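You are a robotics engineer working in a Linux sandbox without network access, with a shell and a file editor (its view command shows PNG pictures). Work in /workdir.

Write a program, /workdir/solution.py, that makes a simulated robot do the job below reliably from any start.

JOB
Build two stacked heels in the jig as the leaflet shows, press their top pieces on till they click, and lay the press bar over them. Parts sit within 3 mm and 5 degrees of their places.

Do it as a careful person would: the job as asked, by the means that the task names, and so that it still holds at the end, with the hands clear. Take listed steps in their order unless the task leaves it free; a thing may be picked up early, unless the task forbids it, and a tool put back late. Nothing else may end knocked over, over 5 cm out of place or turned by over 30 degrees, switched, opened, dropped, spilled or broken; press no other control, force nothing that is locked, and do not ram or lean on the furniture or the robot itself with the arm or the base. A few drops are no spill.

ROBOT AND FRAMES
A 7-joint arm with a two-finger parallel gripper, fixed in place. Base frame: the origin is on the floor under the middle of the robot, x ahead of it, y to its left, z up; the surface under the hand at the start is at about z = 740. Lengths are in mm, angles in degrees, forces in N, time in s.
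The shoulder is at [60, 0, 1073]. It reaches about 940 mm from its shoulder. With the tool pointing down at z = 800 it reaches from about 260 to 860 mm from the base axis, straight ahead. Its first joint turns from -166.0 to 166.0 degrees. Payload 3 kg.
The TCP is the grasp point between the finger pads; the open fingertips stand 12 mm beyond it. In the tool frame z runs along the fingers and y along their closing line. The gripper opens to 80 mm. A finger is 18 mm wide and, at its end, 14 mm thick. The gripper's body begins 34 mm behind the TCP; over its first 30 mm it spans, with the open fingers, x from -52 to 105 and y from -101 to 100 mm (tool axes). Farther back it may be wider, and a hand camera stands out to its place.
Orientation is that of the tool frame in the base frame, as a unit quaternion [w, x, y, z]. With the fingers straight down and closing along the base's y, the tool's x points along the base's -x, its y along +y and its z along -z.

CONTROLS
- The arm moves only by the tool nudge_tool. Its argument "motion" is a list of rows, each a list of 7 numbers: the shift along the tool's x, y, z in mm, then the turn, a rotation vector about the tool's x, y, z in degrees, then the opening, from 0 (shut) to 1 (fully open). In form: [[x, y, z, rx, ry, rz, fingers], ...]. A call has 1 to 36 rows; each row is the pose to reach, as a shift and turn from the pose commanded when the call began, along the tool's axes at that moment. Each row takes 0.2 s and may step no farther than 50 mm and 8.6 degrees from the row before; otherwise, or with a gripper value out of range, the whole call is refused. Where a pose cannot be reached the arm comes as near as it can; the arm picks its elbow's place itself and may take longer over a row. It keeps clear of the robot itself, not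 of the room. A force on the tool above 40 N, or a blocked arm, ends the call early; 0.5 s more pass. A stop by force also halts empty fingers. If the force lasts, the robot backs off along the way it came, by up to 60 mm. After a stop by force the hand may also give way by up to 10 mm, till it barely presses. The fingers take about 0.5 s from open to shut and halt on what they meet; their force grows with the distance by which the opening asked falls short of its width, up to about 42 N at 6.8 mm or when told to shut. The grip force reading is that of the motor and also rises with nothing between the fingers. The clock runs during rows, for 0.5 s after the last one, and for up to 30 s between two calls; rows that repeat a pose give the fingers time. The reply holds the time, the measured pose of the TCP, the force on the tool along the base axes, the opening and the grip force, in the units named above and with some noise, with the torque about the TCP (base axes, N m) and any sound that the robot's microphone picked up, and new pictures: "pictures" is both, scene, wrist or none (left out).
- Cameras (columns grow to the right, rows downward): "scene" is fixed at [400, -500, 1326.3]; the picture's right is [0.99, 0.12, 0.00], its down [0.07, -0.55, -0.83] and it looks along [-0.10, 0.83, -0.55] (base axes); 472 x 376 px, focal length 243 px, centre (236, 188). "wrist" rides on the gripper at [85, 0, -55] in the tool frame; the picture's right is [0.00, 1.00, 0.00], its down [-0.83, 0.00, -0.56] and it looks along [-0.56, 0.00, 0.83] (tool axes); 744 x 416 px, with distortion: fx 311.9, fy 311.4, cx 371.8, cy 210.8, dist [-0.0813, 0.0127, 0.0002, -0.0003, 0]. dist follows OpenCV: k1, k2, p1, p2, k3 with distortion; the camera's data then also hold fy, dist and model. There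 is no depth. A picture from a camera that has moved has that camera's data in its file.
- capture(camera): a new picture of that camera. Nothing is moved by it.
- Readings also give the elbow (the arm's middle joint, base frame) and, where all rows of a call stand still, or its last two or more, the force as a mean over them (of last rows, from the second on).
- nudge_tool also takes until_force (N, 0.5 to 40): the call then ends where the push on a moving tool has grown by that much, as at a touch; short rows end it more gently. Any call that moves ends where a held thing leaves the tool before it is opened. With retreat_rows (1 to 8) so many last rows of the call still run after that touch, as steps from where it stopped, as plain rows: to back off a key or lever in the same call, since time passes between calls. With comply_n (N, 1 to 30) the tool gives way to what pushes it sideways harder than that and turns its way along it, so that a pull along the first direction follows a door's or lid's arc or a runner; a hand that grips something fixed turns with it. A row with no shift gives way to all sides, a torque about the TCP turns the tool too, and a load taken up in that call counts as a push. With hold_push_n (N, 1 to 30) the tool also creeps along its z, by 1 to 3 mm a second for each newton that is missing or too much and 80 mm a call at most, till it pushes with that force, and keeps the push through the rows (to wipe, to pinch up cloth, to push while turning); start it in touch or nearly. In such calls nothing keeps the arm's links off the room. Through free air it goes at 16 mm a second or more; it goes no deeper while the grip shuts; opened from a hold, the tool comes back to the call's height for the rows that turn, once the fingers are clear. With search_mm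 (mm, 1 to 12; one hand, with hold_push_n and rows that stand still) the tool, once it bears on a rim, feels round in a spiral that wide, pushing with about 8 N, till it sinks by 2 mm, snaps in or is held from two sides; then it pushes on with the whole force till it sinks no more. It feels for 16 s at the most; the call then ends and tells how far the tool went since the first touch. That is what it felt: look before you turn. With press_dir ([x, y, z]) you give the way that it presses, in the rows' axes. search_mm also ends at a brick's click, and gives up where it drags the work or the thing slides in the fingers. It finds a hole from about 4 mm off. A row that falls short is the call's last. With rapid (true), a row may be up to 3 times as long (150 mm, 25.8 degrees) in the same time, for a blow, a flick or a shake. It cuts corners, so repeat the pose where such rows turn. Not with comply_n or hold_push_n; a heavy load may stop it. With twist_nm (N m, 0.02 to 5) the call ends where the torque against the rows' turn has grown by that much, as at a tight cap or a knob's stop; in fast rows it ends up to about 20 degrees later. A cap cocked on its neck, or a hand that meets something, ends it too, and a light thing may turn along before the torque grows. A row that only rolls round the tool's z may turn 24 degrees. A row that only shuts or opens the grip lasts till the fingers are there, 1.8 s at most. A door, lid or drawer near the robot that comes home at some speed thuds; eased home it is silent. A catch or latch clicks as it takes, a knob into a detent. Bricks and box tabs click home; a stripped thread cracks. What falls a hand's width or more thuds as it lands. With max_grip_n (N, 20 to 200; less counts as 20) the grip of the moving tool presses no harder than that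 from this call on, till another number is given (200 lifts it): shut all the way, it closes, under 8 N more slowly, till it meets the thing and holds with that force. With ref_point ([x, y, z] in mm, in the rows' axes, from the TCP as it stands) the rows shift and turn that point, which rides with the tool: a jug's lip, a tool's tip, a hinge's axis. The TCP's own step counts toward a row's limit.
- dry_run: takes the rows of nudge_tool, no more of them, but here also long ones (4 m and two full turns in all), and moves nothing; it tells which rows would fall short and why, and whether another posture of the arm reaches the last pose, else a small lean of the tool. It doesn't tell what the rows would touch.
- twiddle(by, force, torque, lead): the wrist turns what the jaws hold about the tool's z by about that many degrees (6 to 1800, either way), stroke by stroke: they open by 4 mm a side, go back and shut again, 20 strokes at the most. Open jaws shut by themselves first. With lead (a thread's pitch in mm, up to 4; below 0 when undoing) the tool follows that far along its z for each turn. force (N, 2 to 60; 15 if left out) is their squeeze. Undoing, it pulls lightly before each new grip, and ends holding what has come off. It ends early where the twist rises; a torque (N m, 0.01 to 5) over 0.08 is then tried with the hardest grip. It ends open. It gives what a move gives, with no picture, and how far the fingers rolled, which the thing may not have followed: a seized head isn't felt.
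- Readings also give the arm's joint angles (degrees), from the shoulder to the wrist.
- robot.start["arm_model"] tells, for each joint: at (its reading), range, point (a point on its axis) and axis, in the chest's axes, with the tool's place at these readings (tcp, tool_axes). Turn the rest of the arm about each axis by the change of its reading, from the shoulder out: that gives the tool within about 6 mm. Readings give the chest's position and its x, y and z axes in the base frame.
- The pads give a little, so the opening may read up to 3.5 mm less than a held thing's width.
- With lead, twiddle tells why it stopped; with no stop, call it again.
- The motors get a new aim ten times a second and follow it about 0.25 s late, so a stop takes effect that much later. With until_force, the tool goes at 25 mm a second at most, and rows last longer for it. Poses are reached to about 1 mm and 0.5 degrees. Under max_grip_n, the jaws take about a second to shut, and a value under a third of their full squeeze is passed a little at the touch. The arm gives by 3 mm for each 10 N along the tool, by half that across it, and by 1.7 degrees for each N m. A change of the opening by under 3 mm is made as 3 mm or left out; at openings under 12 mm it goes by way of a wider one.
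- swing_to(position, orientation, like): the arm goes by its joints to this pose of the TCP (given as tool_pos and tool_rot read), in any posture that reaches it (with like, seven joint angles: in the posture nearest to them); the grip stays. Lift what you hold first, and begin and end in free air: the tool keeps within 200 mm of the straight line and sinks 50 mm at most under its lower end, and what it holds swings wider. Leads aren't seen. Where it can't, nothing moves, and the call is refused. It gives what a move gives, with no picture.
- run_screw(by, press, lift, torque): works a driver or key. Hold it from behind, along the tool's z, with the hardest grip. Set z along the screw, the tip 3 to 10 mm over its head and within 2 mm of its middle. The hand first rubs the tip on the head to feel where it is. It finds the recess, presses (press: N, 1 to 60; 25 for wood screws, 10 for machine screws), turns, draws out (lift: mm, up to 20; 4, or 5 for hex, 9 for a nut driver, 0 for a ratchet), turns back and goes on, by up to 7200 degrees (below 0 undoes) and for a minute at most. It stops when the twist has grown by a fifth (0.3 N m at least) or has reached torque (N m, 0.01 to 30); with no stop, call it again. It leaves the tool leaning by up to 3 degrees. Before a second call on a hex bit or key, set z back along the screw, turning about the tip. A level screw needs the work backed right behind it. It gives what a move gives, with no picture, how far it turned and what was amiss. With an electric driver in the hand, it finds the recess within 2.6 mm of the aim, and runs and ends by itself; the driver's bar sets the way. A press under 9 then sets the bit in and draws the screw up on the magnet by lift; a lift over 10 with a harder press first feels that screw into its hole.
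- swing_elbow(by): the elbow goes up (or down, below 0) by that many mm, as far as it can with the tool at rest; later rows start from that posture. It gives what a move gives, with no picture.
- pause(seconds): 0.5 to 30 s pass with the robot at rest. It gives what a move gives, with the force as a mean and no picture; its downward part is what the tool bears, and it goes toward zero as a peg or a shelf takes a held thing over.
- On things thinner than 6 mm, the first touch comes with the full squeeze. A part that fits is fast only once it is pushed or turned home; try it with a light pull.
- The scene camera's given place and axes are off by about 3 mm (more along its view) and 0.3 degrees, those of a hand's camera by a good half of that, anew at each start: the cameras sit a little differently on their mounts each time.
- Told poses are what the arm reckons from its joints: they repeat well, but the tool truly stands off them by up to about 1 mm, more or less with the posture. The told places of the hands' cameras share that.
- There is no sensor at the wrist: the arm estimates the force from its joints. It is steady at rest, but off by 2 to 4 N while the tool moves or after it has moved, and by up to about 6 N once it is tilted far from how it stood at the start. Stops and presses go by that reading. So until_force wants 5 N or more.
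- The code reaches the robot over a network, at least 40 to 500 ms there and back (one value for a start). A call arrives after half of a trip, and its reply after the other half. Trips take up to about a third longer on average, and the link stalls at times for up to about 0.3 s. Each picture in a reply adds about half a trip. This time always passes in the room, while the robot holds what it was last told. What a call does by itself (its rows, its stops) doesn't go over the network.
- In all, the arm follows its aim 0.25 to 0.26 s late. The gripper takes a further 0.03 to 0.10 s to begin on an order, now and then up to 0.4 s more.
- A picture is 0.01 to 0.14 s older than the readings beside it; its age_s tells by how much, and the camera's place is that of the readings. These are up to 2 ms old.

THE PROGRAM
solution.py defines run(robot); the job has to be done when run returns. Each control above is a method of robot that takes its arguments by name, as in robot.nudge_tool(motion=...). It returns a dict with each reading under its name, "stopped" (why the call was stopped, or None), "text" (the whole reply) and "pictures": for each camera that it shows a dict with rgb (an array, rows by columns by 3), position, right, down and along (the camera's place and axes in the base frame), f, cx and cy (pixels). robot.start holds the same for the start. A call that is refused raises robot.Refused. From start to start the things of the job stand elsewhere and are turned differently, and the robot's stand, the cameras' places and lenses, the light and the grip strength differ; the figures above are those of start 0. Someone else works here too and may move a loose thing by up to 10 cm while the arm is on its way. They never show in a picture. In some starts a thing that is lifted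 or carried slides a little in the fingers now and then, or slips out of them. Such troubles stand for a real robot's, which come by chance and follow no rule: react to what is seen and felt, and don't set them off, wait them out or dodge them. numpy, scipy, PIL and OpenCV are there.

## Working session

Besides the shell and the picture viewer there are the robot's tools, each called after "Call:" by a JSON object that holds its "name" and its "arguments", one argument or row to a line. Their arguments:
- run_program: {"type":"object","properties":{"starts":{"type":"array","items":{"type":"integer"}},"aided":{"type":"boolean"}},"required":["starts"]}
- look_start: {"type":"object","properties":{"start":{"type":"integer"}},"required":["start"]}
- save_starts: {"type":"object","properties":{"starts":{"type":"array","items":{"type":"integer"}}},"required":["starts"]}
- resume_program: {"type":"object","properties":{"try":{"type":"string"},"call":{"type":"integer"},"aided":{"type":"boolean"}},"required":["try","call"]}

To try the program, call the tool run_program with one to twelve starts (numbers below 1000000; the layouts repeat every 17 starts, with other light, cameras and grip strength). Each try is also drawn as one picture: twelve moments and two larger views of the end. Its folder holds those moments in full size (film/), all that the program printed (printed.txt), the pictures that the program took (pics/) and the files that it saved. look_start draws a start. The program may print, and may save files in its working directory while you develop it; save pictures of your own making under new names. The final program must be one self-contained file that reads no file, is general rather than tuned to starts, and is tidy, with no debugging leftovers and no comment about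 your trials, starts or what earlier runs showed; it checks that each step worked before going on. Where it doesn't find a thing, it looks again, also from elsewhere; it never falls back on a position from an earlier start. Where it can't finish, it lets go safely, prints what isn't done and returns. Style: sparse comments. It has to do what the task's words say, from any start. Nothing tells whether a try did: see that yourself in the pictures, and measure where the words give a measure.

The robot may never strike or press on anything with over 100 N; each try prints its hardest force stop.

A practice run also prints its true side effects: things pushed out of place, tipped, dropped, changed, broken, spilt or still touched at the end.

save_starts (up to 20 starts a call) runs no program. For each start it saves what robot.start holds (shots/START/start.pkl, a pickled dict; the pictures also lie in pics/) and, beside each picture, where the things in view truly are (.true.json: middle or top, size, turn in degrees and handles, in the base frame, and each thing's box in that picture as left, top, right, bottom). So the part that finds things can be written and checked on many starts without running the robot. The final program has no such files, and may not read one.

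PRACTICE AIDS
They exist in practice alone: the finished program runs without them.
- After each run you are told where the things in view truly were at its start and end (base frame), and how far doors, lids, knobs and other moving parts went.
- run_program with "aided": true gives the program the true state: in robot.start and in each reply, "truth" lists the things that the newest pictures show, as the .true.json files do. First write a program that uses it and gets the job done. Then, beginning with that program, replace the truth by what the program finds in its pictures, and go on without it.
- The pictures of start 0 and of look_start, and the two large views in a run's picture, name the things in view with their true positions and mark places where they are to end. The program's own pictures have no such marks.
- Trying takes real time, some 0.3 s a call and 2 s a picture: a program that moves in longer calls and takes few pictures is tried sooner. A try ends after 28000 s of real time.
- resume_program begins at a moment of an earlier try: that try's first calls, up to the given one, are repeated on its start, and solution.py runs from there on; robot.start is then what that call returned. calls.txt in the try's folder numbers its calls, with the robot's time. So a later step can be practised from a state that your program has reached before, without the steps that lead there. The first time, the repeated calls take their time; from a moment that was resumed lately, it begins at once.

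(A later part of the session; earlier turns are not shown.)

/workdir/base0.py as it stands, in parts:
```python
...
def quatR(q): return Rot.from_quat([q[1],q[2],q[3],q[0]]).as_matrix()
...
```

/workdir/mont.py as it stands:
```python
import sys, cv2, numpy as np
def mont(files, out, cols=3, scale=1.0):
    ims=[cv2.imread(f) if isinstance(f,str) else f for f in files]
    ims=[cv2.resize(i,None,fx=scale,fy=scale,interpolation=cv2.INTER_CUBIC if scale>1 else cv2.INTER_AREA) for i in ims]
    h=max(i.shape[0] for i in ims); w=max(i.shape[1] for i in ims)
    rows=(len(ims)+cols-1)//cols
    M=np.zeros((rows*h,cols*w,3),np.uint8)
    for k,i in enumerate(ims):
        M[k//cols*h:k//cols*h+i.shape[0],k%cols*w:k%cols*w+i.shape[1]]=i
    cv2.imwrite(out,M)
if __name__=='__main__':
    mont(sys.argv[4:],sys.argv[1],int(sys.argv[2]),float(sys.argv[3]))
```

Call:
{"name": "run_program", "arguments": {
  "starts": [3],
  "aided": true
}}

```text
start 3: the program ran to its end; ended at 35 s after 33 calls; force stops 0; side effects: none; picture: runs/003_start3/film.png
truly, at the start (base frame, mm): heel seat middle [672.0, 516.0, 773.0], turned -68.0 degrees; heel lift middle [571.0, 434.0, 744.0], turned -104.0 degrees; heel lift middle [364.0, 445.0, 744.0], turned 63.0 degrees; heel lift middle [777.0, 82.0, 744.0], turned 94.0 degrees; heel lift middle [490.0, 207.0, 744.0], turned 81.0 degrees; heel lift middle [583.0, 234.0, 744.0], turned -79.0 degrees; heel seat middle [468.0, -89.0, 773.0], turned 96.0 degrees; heel lift middle [587.0, -134.0, 744.0], turned -147.0 degrees; heel lift middle [683.0, -523.0, 744.0], turned 25.0 degrees; heel lift middle [343.0, -176.0, 744.0], turned 30.0 degrees; heel lift middle [731.0, -383.0, 744.0], turned 48.0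 degrees; heel lift middle [618.0, -308.0, 744.0], turned -108.0 degrees; press bar middle [677.0, -22.0, 748.0], turned -90.0 degrees; top piece middle [767.0, 373.0, 745.0], turned -180.0 degrees; top piece middle [367.0, -260.0, 745.0], turned -102.0 degrees
truly, at the end (base frame, mm): heel lift middle [364.0, 445.0, 744.0], turned 63.0 degrees; heel lift middle [777.0, 82.0, 744.0], turned 94.0 degrees; heel lift middle [490.0, 207.0, 744.0], turned 81.0 degrees; heel lift middle [583.0, 234.0, 744.0], turned -79.0 degrees; heel seat middle [468.0, -89.0, 773.0], turned 96.0 degrees; heel lift middle [587.0, -134.0, 744.0], turned -147.0 degrees; heel lift middle [683.0, -523.0, 744.0], turned 25.0 degrees; heel lift middle [343.0, -176.0, 744.0], turned 30.0 degrees; heel lift middle [731.0, -383.0, 744.0], turned 48.0 degrees; heel lift middle [618.0, -308.0, 744.0], turned -108.0 degrees; press bar middle [677.0, -22.0, 748.0], turned -90.0 degrees; top piece middle [767.0, 373.0, 745.0], turned -180.0 degrees; top piece middle [367.0, -260.0, 745.0], turned -102.0 degrees
] | chest position: [-0.1, 0.0, 1072.9] | chest axes: [[1.0, 0.0, 0.0], [0.0, 1.0, 0.0], [0.0, 0.0, 1.0]]
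GO [555. -40. 895.] {} -> clock: 23.1 | tool_pos: [555.5, -40.2, 894.8] | tool_rot: [-0.001, 0.001, 1.0, 0.002] | contact_force: [1.6, 0.4, -0.2] | moment: [-0.16, 0.15, -0.21] | finger_gap: 79.9 | grasp_force: 0.1 | joint angles: [-1.7, 8.1, -2.8, 137.9, 1.0, 34.2, -5.2] | elbow: [185.8, -8.1, 1374.0] | joints allow a turn about the tool's z of: [130.0, -210.0] | chest position: [0.1, -0.1, 1072.9] | chest axes: [[1.0, 0.0, -0.0001], [0.0, 1.0, 0.0001], [0.0001, -0.0001, 1.0]]
GO [555. 160. 895.] {} -> clock: 25.7 | tool_pos: [555.8, 158.9, 894.7] | tool_rot: [-0.001, 0.001, 1.0, 0.0] | contact_force: [0.5, 0.0, -0.7] | moment: [-0.18, 0.02, 0.04] | finger_gap: 79.9 | grasp_force: 0.0 | joint angles: [11.9, 11.4, 5.8, 133.2, -1.9, 35.6, 19.3] | elbow: [198.0, 38.0, 1366.8] | joints allow a turn about the tool's z of: [100.0, -260.0] | chest position: [0.0, -0.1, 1072.9] | chest axes: [[1.0, 0.0, 0.0], [0.0, 1.0, 0.0001], [0.0, -0.0001, 1.0]]
GO [485. -89. 845.] {} -> clock: 28.5 | tool_pos: [485.6, -88.5, 844.7] | tool_rot: [-0.001, 0.002, 1.0, 0.0] | contact_force: [1.1, 0.7, -0.8] | moment: [-0.32, 0.19, 0.01] | finger_gap: 79.9 | grasp_force: 0.1 | joint angles: [-6.2, 7.7, -5.2, 149.8, 1.7, 22.6, -12.8] | elbow: [182.0, -21.3, 1375.0] | joints allow a turn about the tool's z of: [140.0, -200.0] | chest position: [0.0, 0.0, 1072.9] | chest axes: [[1.0, 0.0, 0.0], [0.0, 1.0, 0.0], [0.0, 0.0, 1.0]]
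GO [471.1  60.  894.9] {} -> clock: 32.7 | tool_pos: [471.6, 60.6, 894.6] | tool_rot: [0.259, 0.0, 0.966, 0.001] | contact_force: [0.7, -0.9, 0.9] | moment: [0.03, 0.11, -0.05] | finger_gap: 79.9 | grasp_force: 0.0 | joint angles: [112.6, 32.5, -85.1, 155.4, 109.6, 16.3, -70.7] | elbow: [68.0, 193.9, 1336.1] | joints allow a turn about the tool's z of: [260.0, -160.0] | chest position: [-0.1, 0.0, 1072.9] | chest axes: [[1.0, 0.0001, 0.0], [-0.0001, 1.0, 0.0], [0.0, 0.0, 1.0]]
GO [431.1 -89.  874.9] {} -> clock: 34.4 | tool_pos: [430.8, -89.2, 874.8] | tool_rot: [0.26, -0.001, 0.966, 0.002] | contact_force: [-0.1, -0.7, 0.7] | moment: [-0.29, 0.08, -0.08] | finger_gap: 79.9 | grasp_force: 0.0 | joint angles: [94.7, 36.2, -92.7, 162.4, 115.1, 33.8, -98.3] | elbow: [126.9, 189.9, 1330.1] | joints allow a turn about the tool's z of: [250.0, -140.0] | chest position: [-0.1, -0.1, 1072.9] | chest axes: [[1.0, 0.0, 0.0], [0.0, 1.0, 0.0001], [0.0, -0.0001, 1.0]]
```

```bash
cd /workdir; ls runs/003_start3 runs/003_start3/*/; cut -c1-220 runs/003_start3/printed.txt; cat runs/003_start3/calls.txt | cut -c1-150 | head; python3 -c "
import pickle,cv2,glob
from mont import mont
f=sorted(glob.glob('runs/003_start3/snap*.pkl'))
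I=[pickle.load(open(x,'rb'))['pic']['rgb'][::-1,::-1,::-1].copy() for x in f]
mont(I[:6],'m1.png',2,1.35)
mont(I[6:10],'m2.png',2,1.35)
mont(I[10:],'m3.png',2,1.35)
"
```

```text
runs/003_start3:
calls.txt
film
film.png
pics
printed.txt
snap_001.pkl
snap_002.pkl
snap_003.pkl
snap_004.pkl
snap_005.pkl
snap_006.pkl
snap_007.pkl
snap_008.pkl
snap_009.pkl
snap_010.pkl
snap_011.pkl
snap_012.pkl
snap_013.pkl
snap_014.pkl
snap_015.pkl
snap_016.pkl
solution.py

runs/003_start3/film/:
00_0s.png
01_6s.png
02_6s.png
03_11s.png
04_16s.png
05_16s.png
06_22s.png
07_22s.png
08_29s.png
09_34s.png
10_34s.png
11_35s.png

runs/003_start3/pics/:
000_scene.json
000_scene.png
000_wrist.json
000_wrist.png
002_wrist.json
002_wrist.png
004_wrist.json
004_wrist.png
007_wrist.json
007_wrist.png
009_wrist.json
009_wrist.png
011_wrist.json
011_wrist.png
013_wrist.json
013_wrist.png
015_wrist.json
015_wrist.png
017_wrist.json
017_wrist.png
020_wrist.json
020_wrist.png
022_wrist.json
022_wrist.png
024_wrist.json
024_wrist.png
027_wrist.json
027_wrist.png
029_wrist.json
029_wrist.png
031_wrist.json
031_wrist.png
034_wrist.json
034_wrist.png
036_wrist.json
036_wrist.png
039_wrist.json
039_wrist.png
GO [ 824.6   60.  1003.9] {} -> clock: 2.1 | tool_pos: [824.0, 60.1, 1003.5] | tool_rot: [0.105, -0.003, 0.995, 0.0] | contact_force: [1.0, 0.3, 0.4] | moment: [-0.06, 0.04, -0.04] | finger_gap: 79.9 | grasp_force: 0.0 |
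GO [864.6 -40.  983.9] {} -> clock: 3.6 | tool_pos: [864.8, -39.5, 983.9] | tool_rot: [0.105, -0.003, 0.994, 0.002] | contact_force: [0.5, 0.3, -0.3] | moment: [-0.15, 0.08, -0.03] | finger_gap: 79.9 | grasp_force: 0.1 |
GO [864.6 160.  983.9] {} -> clock: 6.2 | tool_pos: [864.8, 159.7, 984.1] | tool_rot: [0.105, -0.003, 0.994, 0.0] | contact_force: [1.4, 0.1, -0.6] | moment: [-0.31, 0.02, -0.08] | finger_gap: 79.9 | grasp_force: 0.1 | j
GO [834.6 160.  913.9] {} -> clock: 8.2 | tool_pos: [835.1, 160.8, 913.6] | tool_rot: [0.105, -0.002, 0.994, 0.0] | contact_force: [0.5, 0.3, 0.5] | moment: [-0.17, 0.08, -0.16] | finger_gap: 79.9 | grasp_force: 0.2 | jo
GO [834.6  60.  913.9] {} -> clock: 9.7 | tool_pos: [834.8, 61.1, 913.7] | tool_rot: [0.105, -0.003, 0.994, 0.001] | contact_force: [1.3, 0.6, 0.3] | moment: [-0.1, 0.39, -0.02] | finger_gap: 79.9 | grasp_force: 0.1 | jo
GO [834.6 -40.  913.9] {} -> clock: 11.2 | tool_pos: [834.7, -39.0, 913.6] | tool_rot: [0.106, -0.003, 0.994, 0.002] | contact_force: [1.0, 0.8, 0.2] | moment: [-0.26, 0.13, -0.22] | finger_gap: 79.9 | grasp_force: 0.0 |
taken
GO [ 619.7   60.  1006.9] {} -> clock: 14.2 | tool_pos: [620.3, 59.8, 1006.0] | tool_rot: [-0.293, 0.0, 0.956, -0.001] | contact_force: [0.9, -0.8, -1.1] | moment: [-0.09, 0.45, 0.13] | finger_gap: 79.9 | grasp_force: 0.
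GO [619.7  60.  906.9] {} -> clock: 16.4 | tool_pos: [619.8, 59.8, 906.8] | tool_rot: [-0.293, 0.0, 0.956, -0.001] | contact_force: [1.7, 1.5, -1.7] | moment: [-0.35, 0.22, 0.2] | finger_gap: 79.9 | grasp_force: 0.1 | jo
GO [619.7 -40.  906.9] {} -> clock: 17.9 | tool_pos: [620.5, -39.8, 906.9] | tool_rot: [-0.293, 0.001, 0.956, 0.0] | contact_force: [1.8, 1.4, -0.9] | moment: [-0.38, 0.33, -0.13] | finger_gap: 79.9 | grasp_force: 0.1 | 
GO [619.7 160.  906.9] {} -> clock: 19.8 | tool_pos: [619.5, 160.5, 906.4] | tool_rot: [-0.294, 0.001, 0.956, -0.003] | contact_force: [1.2, 0.0, -0.9] | moment: [-0.23, 0.21, -0.04] | finger_gap: 79.9 | grasp_force: 0.0
GO [555.  60. 895.] {} -> clock: 21.6 | tool_pos: [554.9, 60.1, 894.8] | tool_rot: [0.001, 0.001, 1.0, 0.001] | contact_force: [1.1, 1.1, -0.3] | moment: [-0.36, 0.35, -0.09] | finger_gap: 79.9 | grasp_force: 0.1 | joint
GO [555. -40. 895.] {} -> clock: 23.1 | tool_pos: [555.5, -40.2, 894.8] | tool_rot: [-0.001, 0.001, 1.0, 0.002] | contact_force: [1.6, 0.4, -0.2] | moment: [-0.16, 0.15, -0.21] | finger_gap: 79.9 | grasp_force: 0.1 | joi
GO [555. 160. 895.] {} -> clock: 25.7 | tool_pos: [555.8, 158.9, 894.7] | tool_rot: [-0.001, 0.001, 1.0, 0.0] | contact_force: [0.5, 0.0, -0.7] | moment: [-0.18, 0.02, 0.04] | finger_gap: 79.9 | grasp_force: 0.0 | joint 
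GO [485. -89. 845.] {} -> clock: 28.5 | tool_pos: [485.6, -88.5, 844.7] | tool_rot: [-0.001, 0.002, 1.0, 0.0] | contact_force: [1.1, 0.7, -0.8] | moment: [-0.32, 0.19, 0.01] | finger_gap: 79.9 | grasp_force: 0.1 | joint 
GO [471.1  60.  894.9] {} -> clock: 32.7 | tool_pos: [471.6, 60.6, 894.6] | tool_rot: [0.259, 0.0, 0.966, 0.001] | contact_force: [0.7, -0.9, 0.9] | moment: [0.03, 0.11, -0.05] | finger_gap: 79.9 | grasp_force: 0.0 | joi
GO [431.1 -89.  874.9] {} -> clock: 34.4 | tool_pos: [430.8, -89.2, 874.8] | tool_rot: [0.26, -0.001, 0.966, 0.002] | contact_force: [-0.1, -0.7, 0.7] | moment: [-0.29, 0.08, -0.08] | finger_gap: 79.9 | grasp_force: 0.0 
1 2.1 s nudge_tool
2 2.3 s capture
3 3.6 s nudge_tool
4 3.8 s capture
5 6.2 s nudge_tool
6 6.4 s capture
7 8.2 s nudge_tool
8 8.4 s capture
9 9.7 s nudge_tool
10 9.9 s capture
```

View /workdir/m1.png

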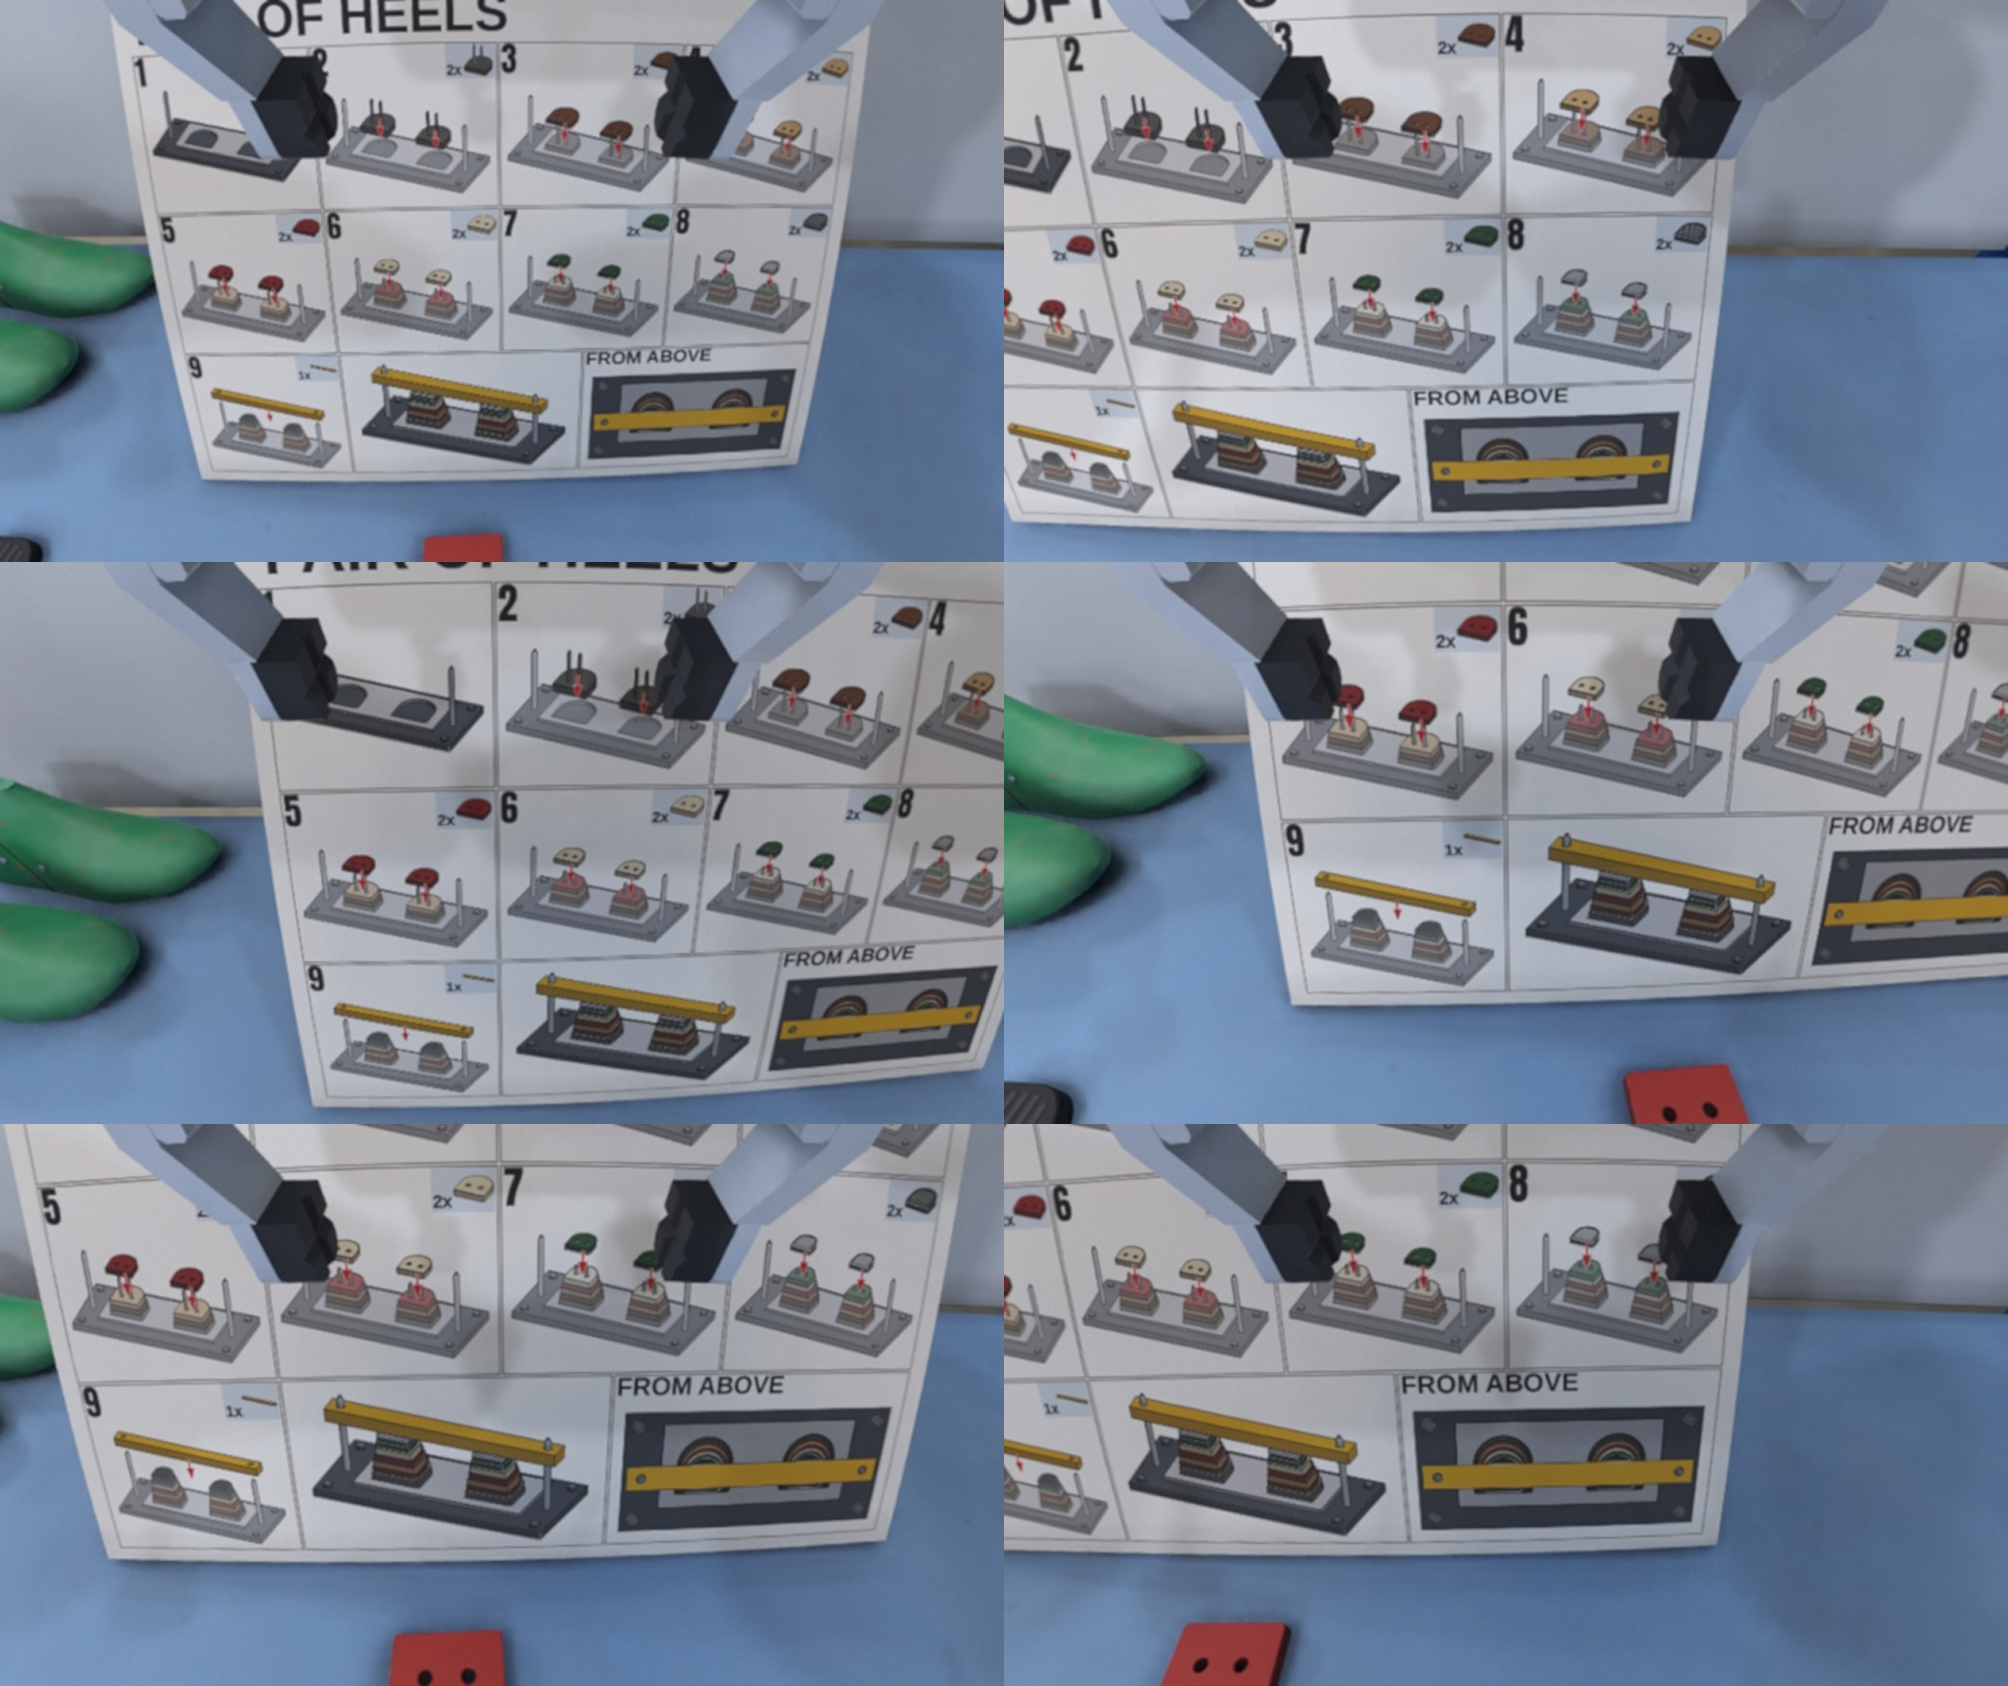

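View /workdir/m2.png

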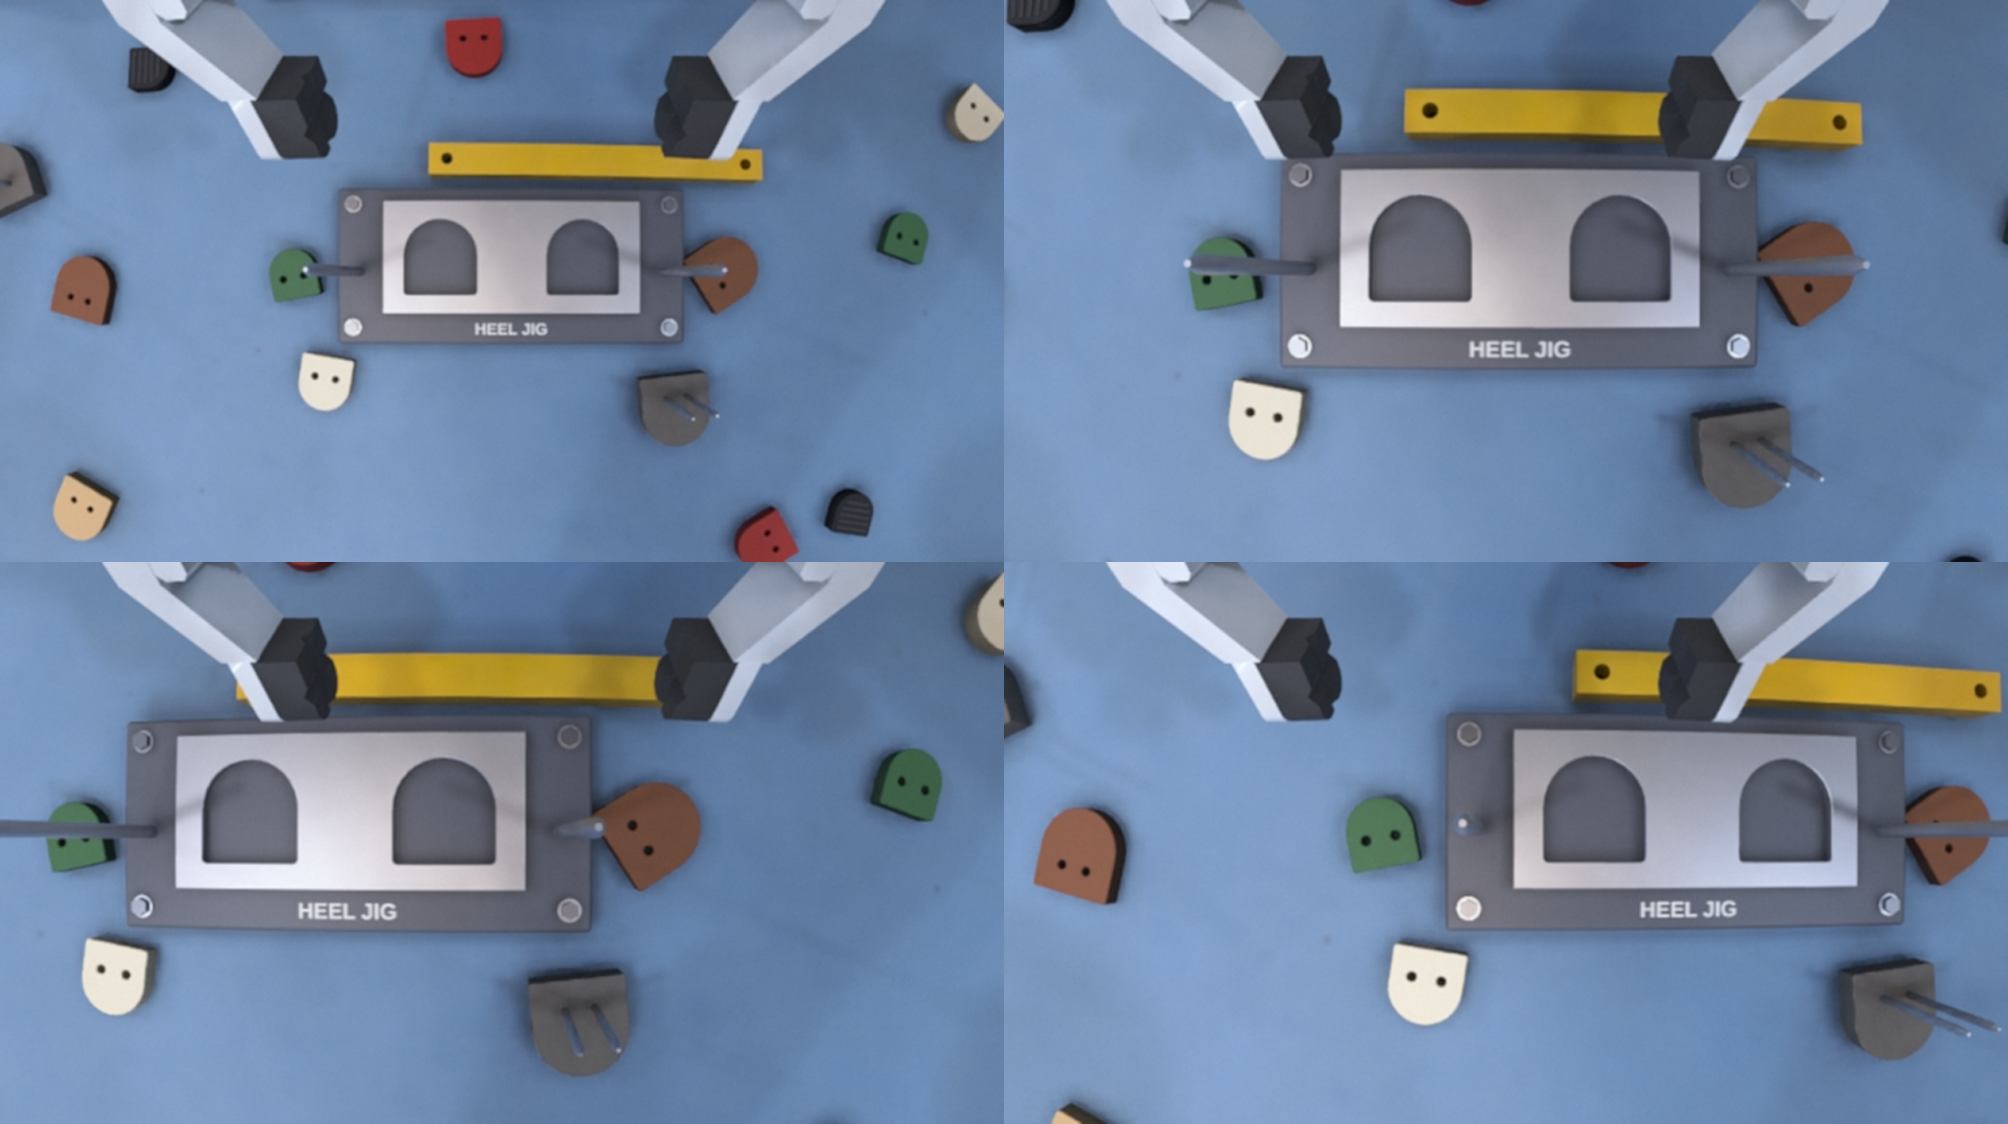

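View /workdir/m3.png

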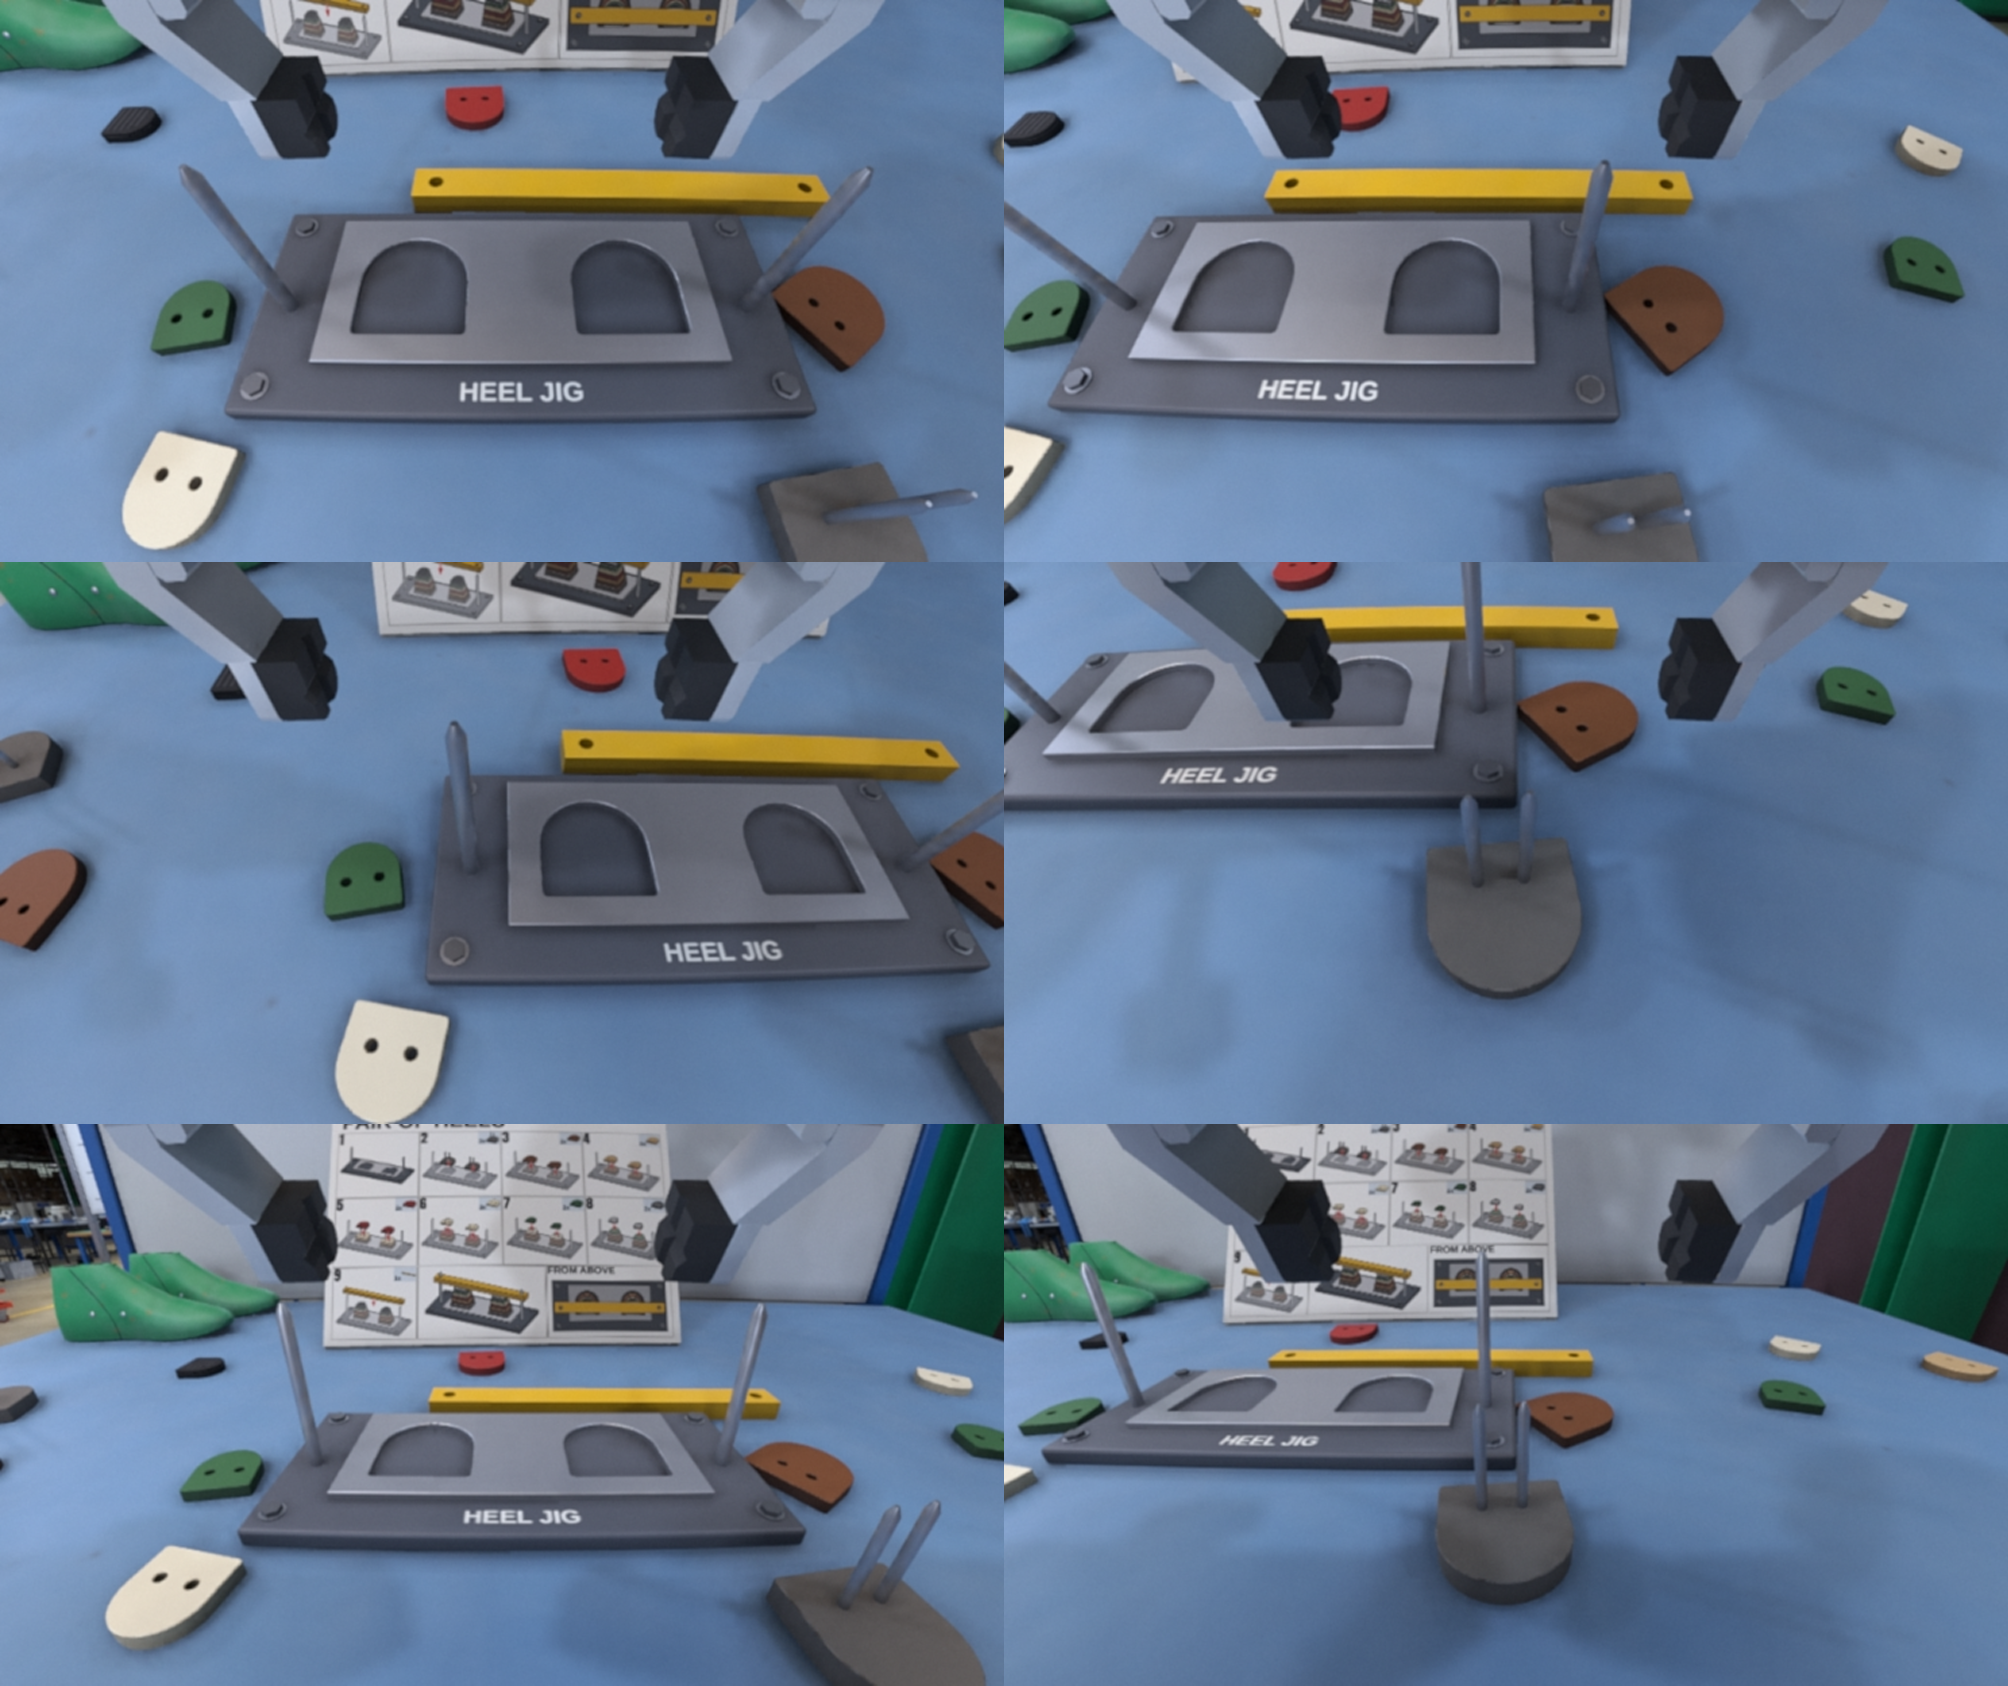

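```bash
cd /workdir; python3 -c "
import pickle,cv2,glob,numpy as np
from base0 import *
from mont import mont
f=sorted(glob.glob('runs/003_start3/snap*.pkl'))
D=[pickle.load(open(x,'rb')) for x in f]
print(D[7]['truth'][:3]); print(D[7]['last'].keys())
for d in D[5:]:
    p=d['pic'];R=quatR(d['last']['tool_rot'])
    print((R.T@(p['position']-d['last']['tool_pos'])).round(2),(R.T@p['along']).round(4),(R.T@p['right']).round(4),p['age_s'])
for i in range(17):
    d=pickle.load(open(f'shots/{i}/start.pkl','rb'));p=d['pictures']['wrist'];R=quatR(d['tool_rot'])
    print(i,(R.T@(p['position']-d['tool_pos'])).round(2),(R.T@p['along']).round(4),(R.T@p['right']).round(4),p['f'],p['fy'],p['cx'],p['cy'],p['dist'][:2])
I=[d['pic']['rgb'][::-1,::-1,::-1].copy() for d in D]
mont([I[15][190:370,290:470],I[13][160:340,290:470],I[10][236:416,50:230],I[11][110:290,400:580],I[14][120:300,170:350],I[9][120:300,320:500]],'m1.png',3,3.5)
"
```

```text
[{'name': 'heel seat', 'centre': [672.0, 516.0, 773.0], 'size': [58.0, 60.0, 66.0], 'yaw': -68.0, 'tilt': 0, 'foot_top_z': [740.0, 806.0]}, {'name': 'heel lift', 'centre': [571.0, 434.0, 744.0], 'size': [55.0, 57.0, 9.0], 'yaw': -104.0, 'tilt': 0, 'foot_top_z': [740.0, 749.0]}, {'name': 'heel lift', 'centre': [364.0, 445.0, 744.0], 'size': [52.0, 54.0, 9.0], 'yaw': 63.0, 'tilt': 0, 'foot_top_z': [740.0, 749.0]}]
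dict_keys(['stopped', 'text', 'clock', 'tool_pos', 'tool_rot', 'contact_force', 'moment', 'finger_gap', 'grasp_force', 'joint angles', 'elbow', "joints allow a turn about the tool's z of", 'chest position', 'chest axes', 'truth'])
[ 85.88  -1.17 -54.34] [-0.5615 -0.0038  0.8274] [-0.002   1.      0.0033] 0.039
[ 85.66  -0.15 -54.33] [-5.611e-01 -2.000e-04  8.278e-01] [-1.3e-03  1.0e+00 -7.0e-04] 0.034
[ 85.74  -0.15 -54.64] [-0.5613  0.      0.8276] [-1.3e-03  1.0e+00 -9.0e-04] 0.036
[ 85.88  -0.73 -54.31] [-5.615e-01 -8.000e-04  8.275e-01] [-4.e-04  1.e+00  6.e-04] 0.047
[ 85.99   0.   -54.5 ] [-0.5622  0.0027  0.827 ] [ 0.0012  1.     -0.0024] 0.043
[ 8.549e+01  4.000e-02 -5.457e+01] [-0.5602 -0.0014  0.8283] [-2.0e-04  1.0e+00  1.5e-03] 0.02
[ 8.591e+01 -5.000e-02 -5.473e+01] [-0.5618 -0.0026  0.8273] [-2.0e-04  1.0e+00  3.1e-03] 0.041
[ 8.591e+01 -7.000e-02 -5.453e+01] [-5.615e-01 -8.000e-04  8.275e-01] [-3.e-04  1.e+00  7.e-04] 0.018
[ 85.71  -0.54 -54.43] [-5.620e-01  3.000e-04  8.273e-01] [1.6e-03 1.0e+00 7.0e-04] 0.04
[ 85.42  -0.14 -54.44] [-5.608e-01 -2.000e-04  8.279e-01] [1.e-04 1.e+00 4.e-04] 0.042
[ 85.56   0.41 -54.39] [-0.5605 -0.0022  0.8281] [-0.      1.      0.0027] 0.029
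0 [ 85.6  -0.2 -54.7] [-0.5611 -0.0017  0.8277] [-1.9e-03  1.0e+00  8.0e-04] 311.9 311.4 371.8 210.8 [-0.0813  0.0127]
1 [ 85.4   -0.27 -54.5 ] [-5.620e-01  1.000e-04  8.272e-01] [-2.e-04  1.e+00 -2.e-04] 311.9 311.4 371.8 210.8 [-0.0813  0.0127]
2 [ 85.89  -0.29 -53.87] [-5.627e-01  7.000e-04  8.266e-01] [ 1.1e-03  1.0e+00 -3.0e-04] 311.9 311.4 371.8 210.8 [-0.0813  0.0127]
3 [ 8.561e+01 -6.000e-02 -5.443e+01] [-5.620e-01  1.000e-04  8.272e-01] [7.e-04 1.e+00 5.e-04] 311.9 311.4 371.8 210.8 [-0.0813  0.0127]
4 [ 85.61  -0.1  -54.33] [-0.5626  0.      0.8268] [8.e-04 1.e+00 6.e-04] 311.9 311.4 371.8 210.8 [-0.0813  0.0127]
5 [ 85.6  -0.5 -54.7] [-5.623e-01 -5.000e-04  8.269e-01] [-1.7e-03  1.0e+00 -5.0e-04] 311.9 311.4 371.8 210.8 [-0.0813  0.0127]
6 [ 85.7  -0.3 -54.3] [-5.624e-01 -7.000e-04  8.269e-01] [-3.e-04  1.e+00  7.e-04] 311.9 311.4 371.8 210.8 [-0.0813  0.0127]
7 [ 85.7   -0.29 -54.5 ] [-5.619e-01 -1.000e-04  8.272e-01] [0.0018 1.     0.0013] 311.9 311.4 371.8 210.8 [-0.0813  0.0127]
8 [ 85.89  -0.25 -54.47] [-0.562   0.      0.8271] [0.002  1.     0.0013] 311.9 311.4 371.8 210.8 [-0.0813  0.0127]
9 [ 85.59  -0.09 -54.37] [-0.5614 -0.0013  0.8274] [-4.0e-04  1.0e+00  1.3e-03] 311.9 311.4 371.8 210.8 [-0.0813  0.0127]
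10 [ 85.7  -0.2 -54.3] [-0.5617  0.      0.8273] [1.1e-03 1.0e+00 7.0e-04] 311.9 311.4 371.8 210.8 [-0.0813  0.0127]
11 [ 8.55e+01 -3.00e-02 -5.44e+01] [-0.5623 -0.0011  0.827 ] [-9.e-04  1.e+00  8.e-04] 311.9 311.4 371.8 210.8 [-0.0813  0.0127]
12 [ 85.9   -0.24 -54.3 ] [-5.618e-01 -8.000e-04  8.272e-01] [1.e-04 1.e+00 1.e-03] 311.9 311.4 371.8 210.8 [-0.0813  0.0127]
13 [ 85.73  -0.34 -54.49] [-0.563   0.0017  0.8264] [ 0.0012  1.     -0.0013] 311.9 311.4 371.8 210.8 [-0.0813  0.0127]
14 [ 85.8  -0.2 -54.4] [-0.5605  0.0013  0.8282] [ 3.0e-04  1.0e+00 -1.4e-03] 311.9 311.4 371.8 210.8 [-0.0813  0.0127]
15 [ 85.7  -0.5 -54.3] [-0.561   0.      0.8279] [-0.0019  1.     -0.0013] 311.9 311.4 371.8 210.8 [-0.0813  0.0127]
16 [ 85.71  -0.5  -54.63] [-5.622e-01  5.000e-04  8.270e-01] [9.e-04 1.e+00 0.e+00] 311.9 311.4 371.8 210.8 [-0.0813  0.0127]
```

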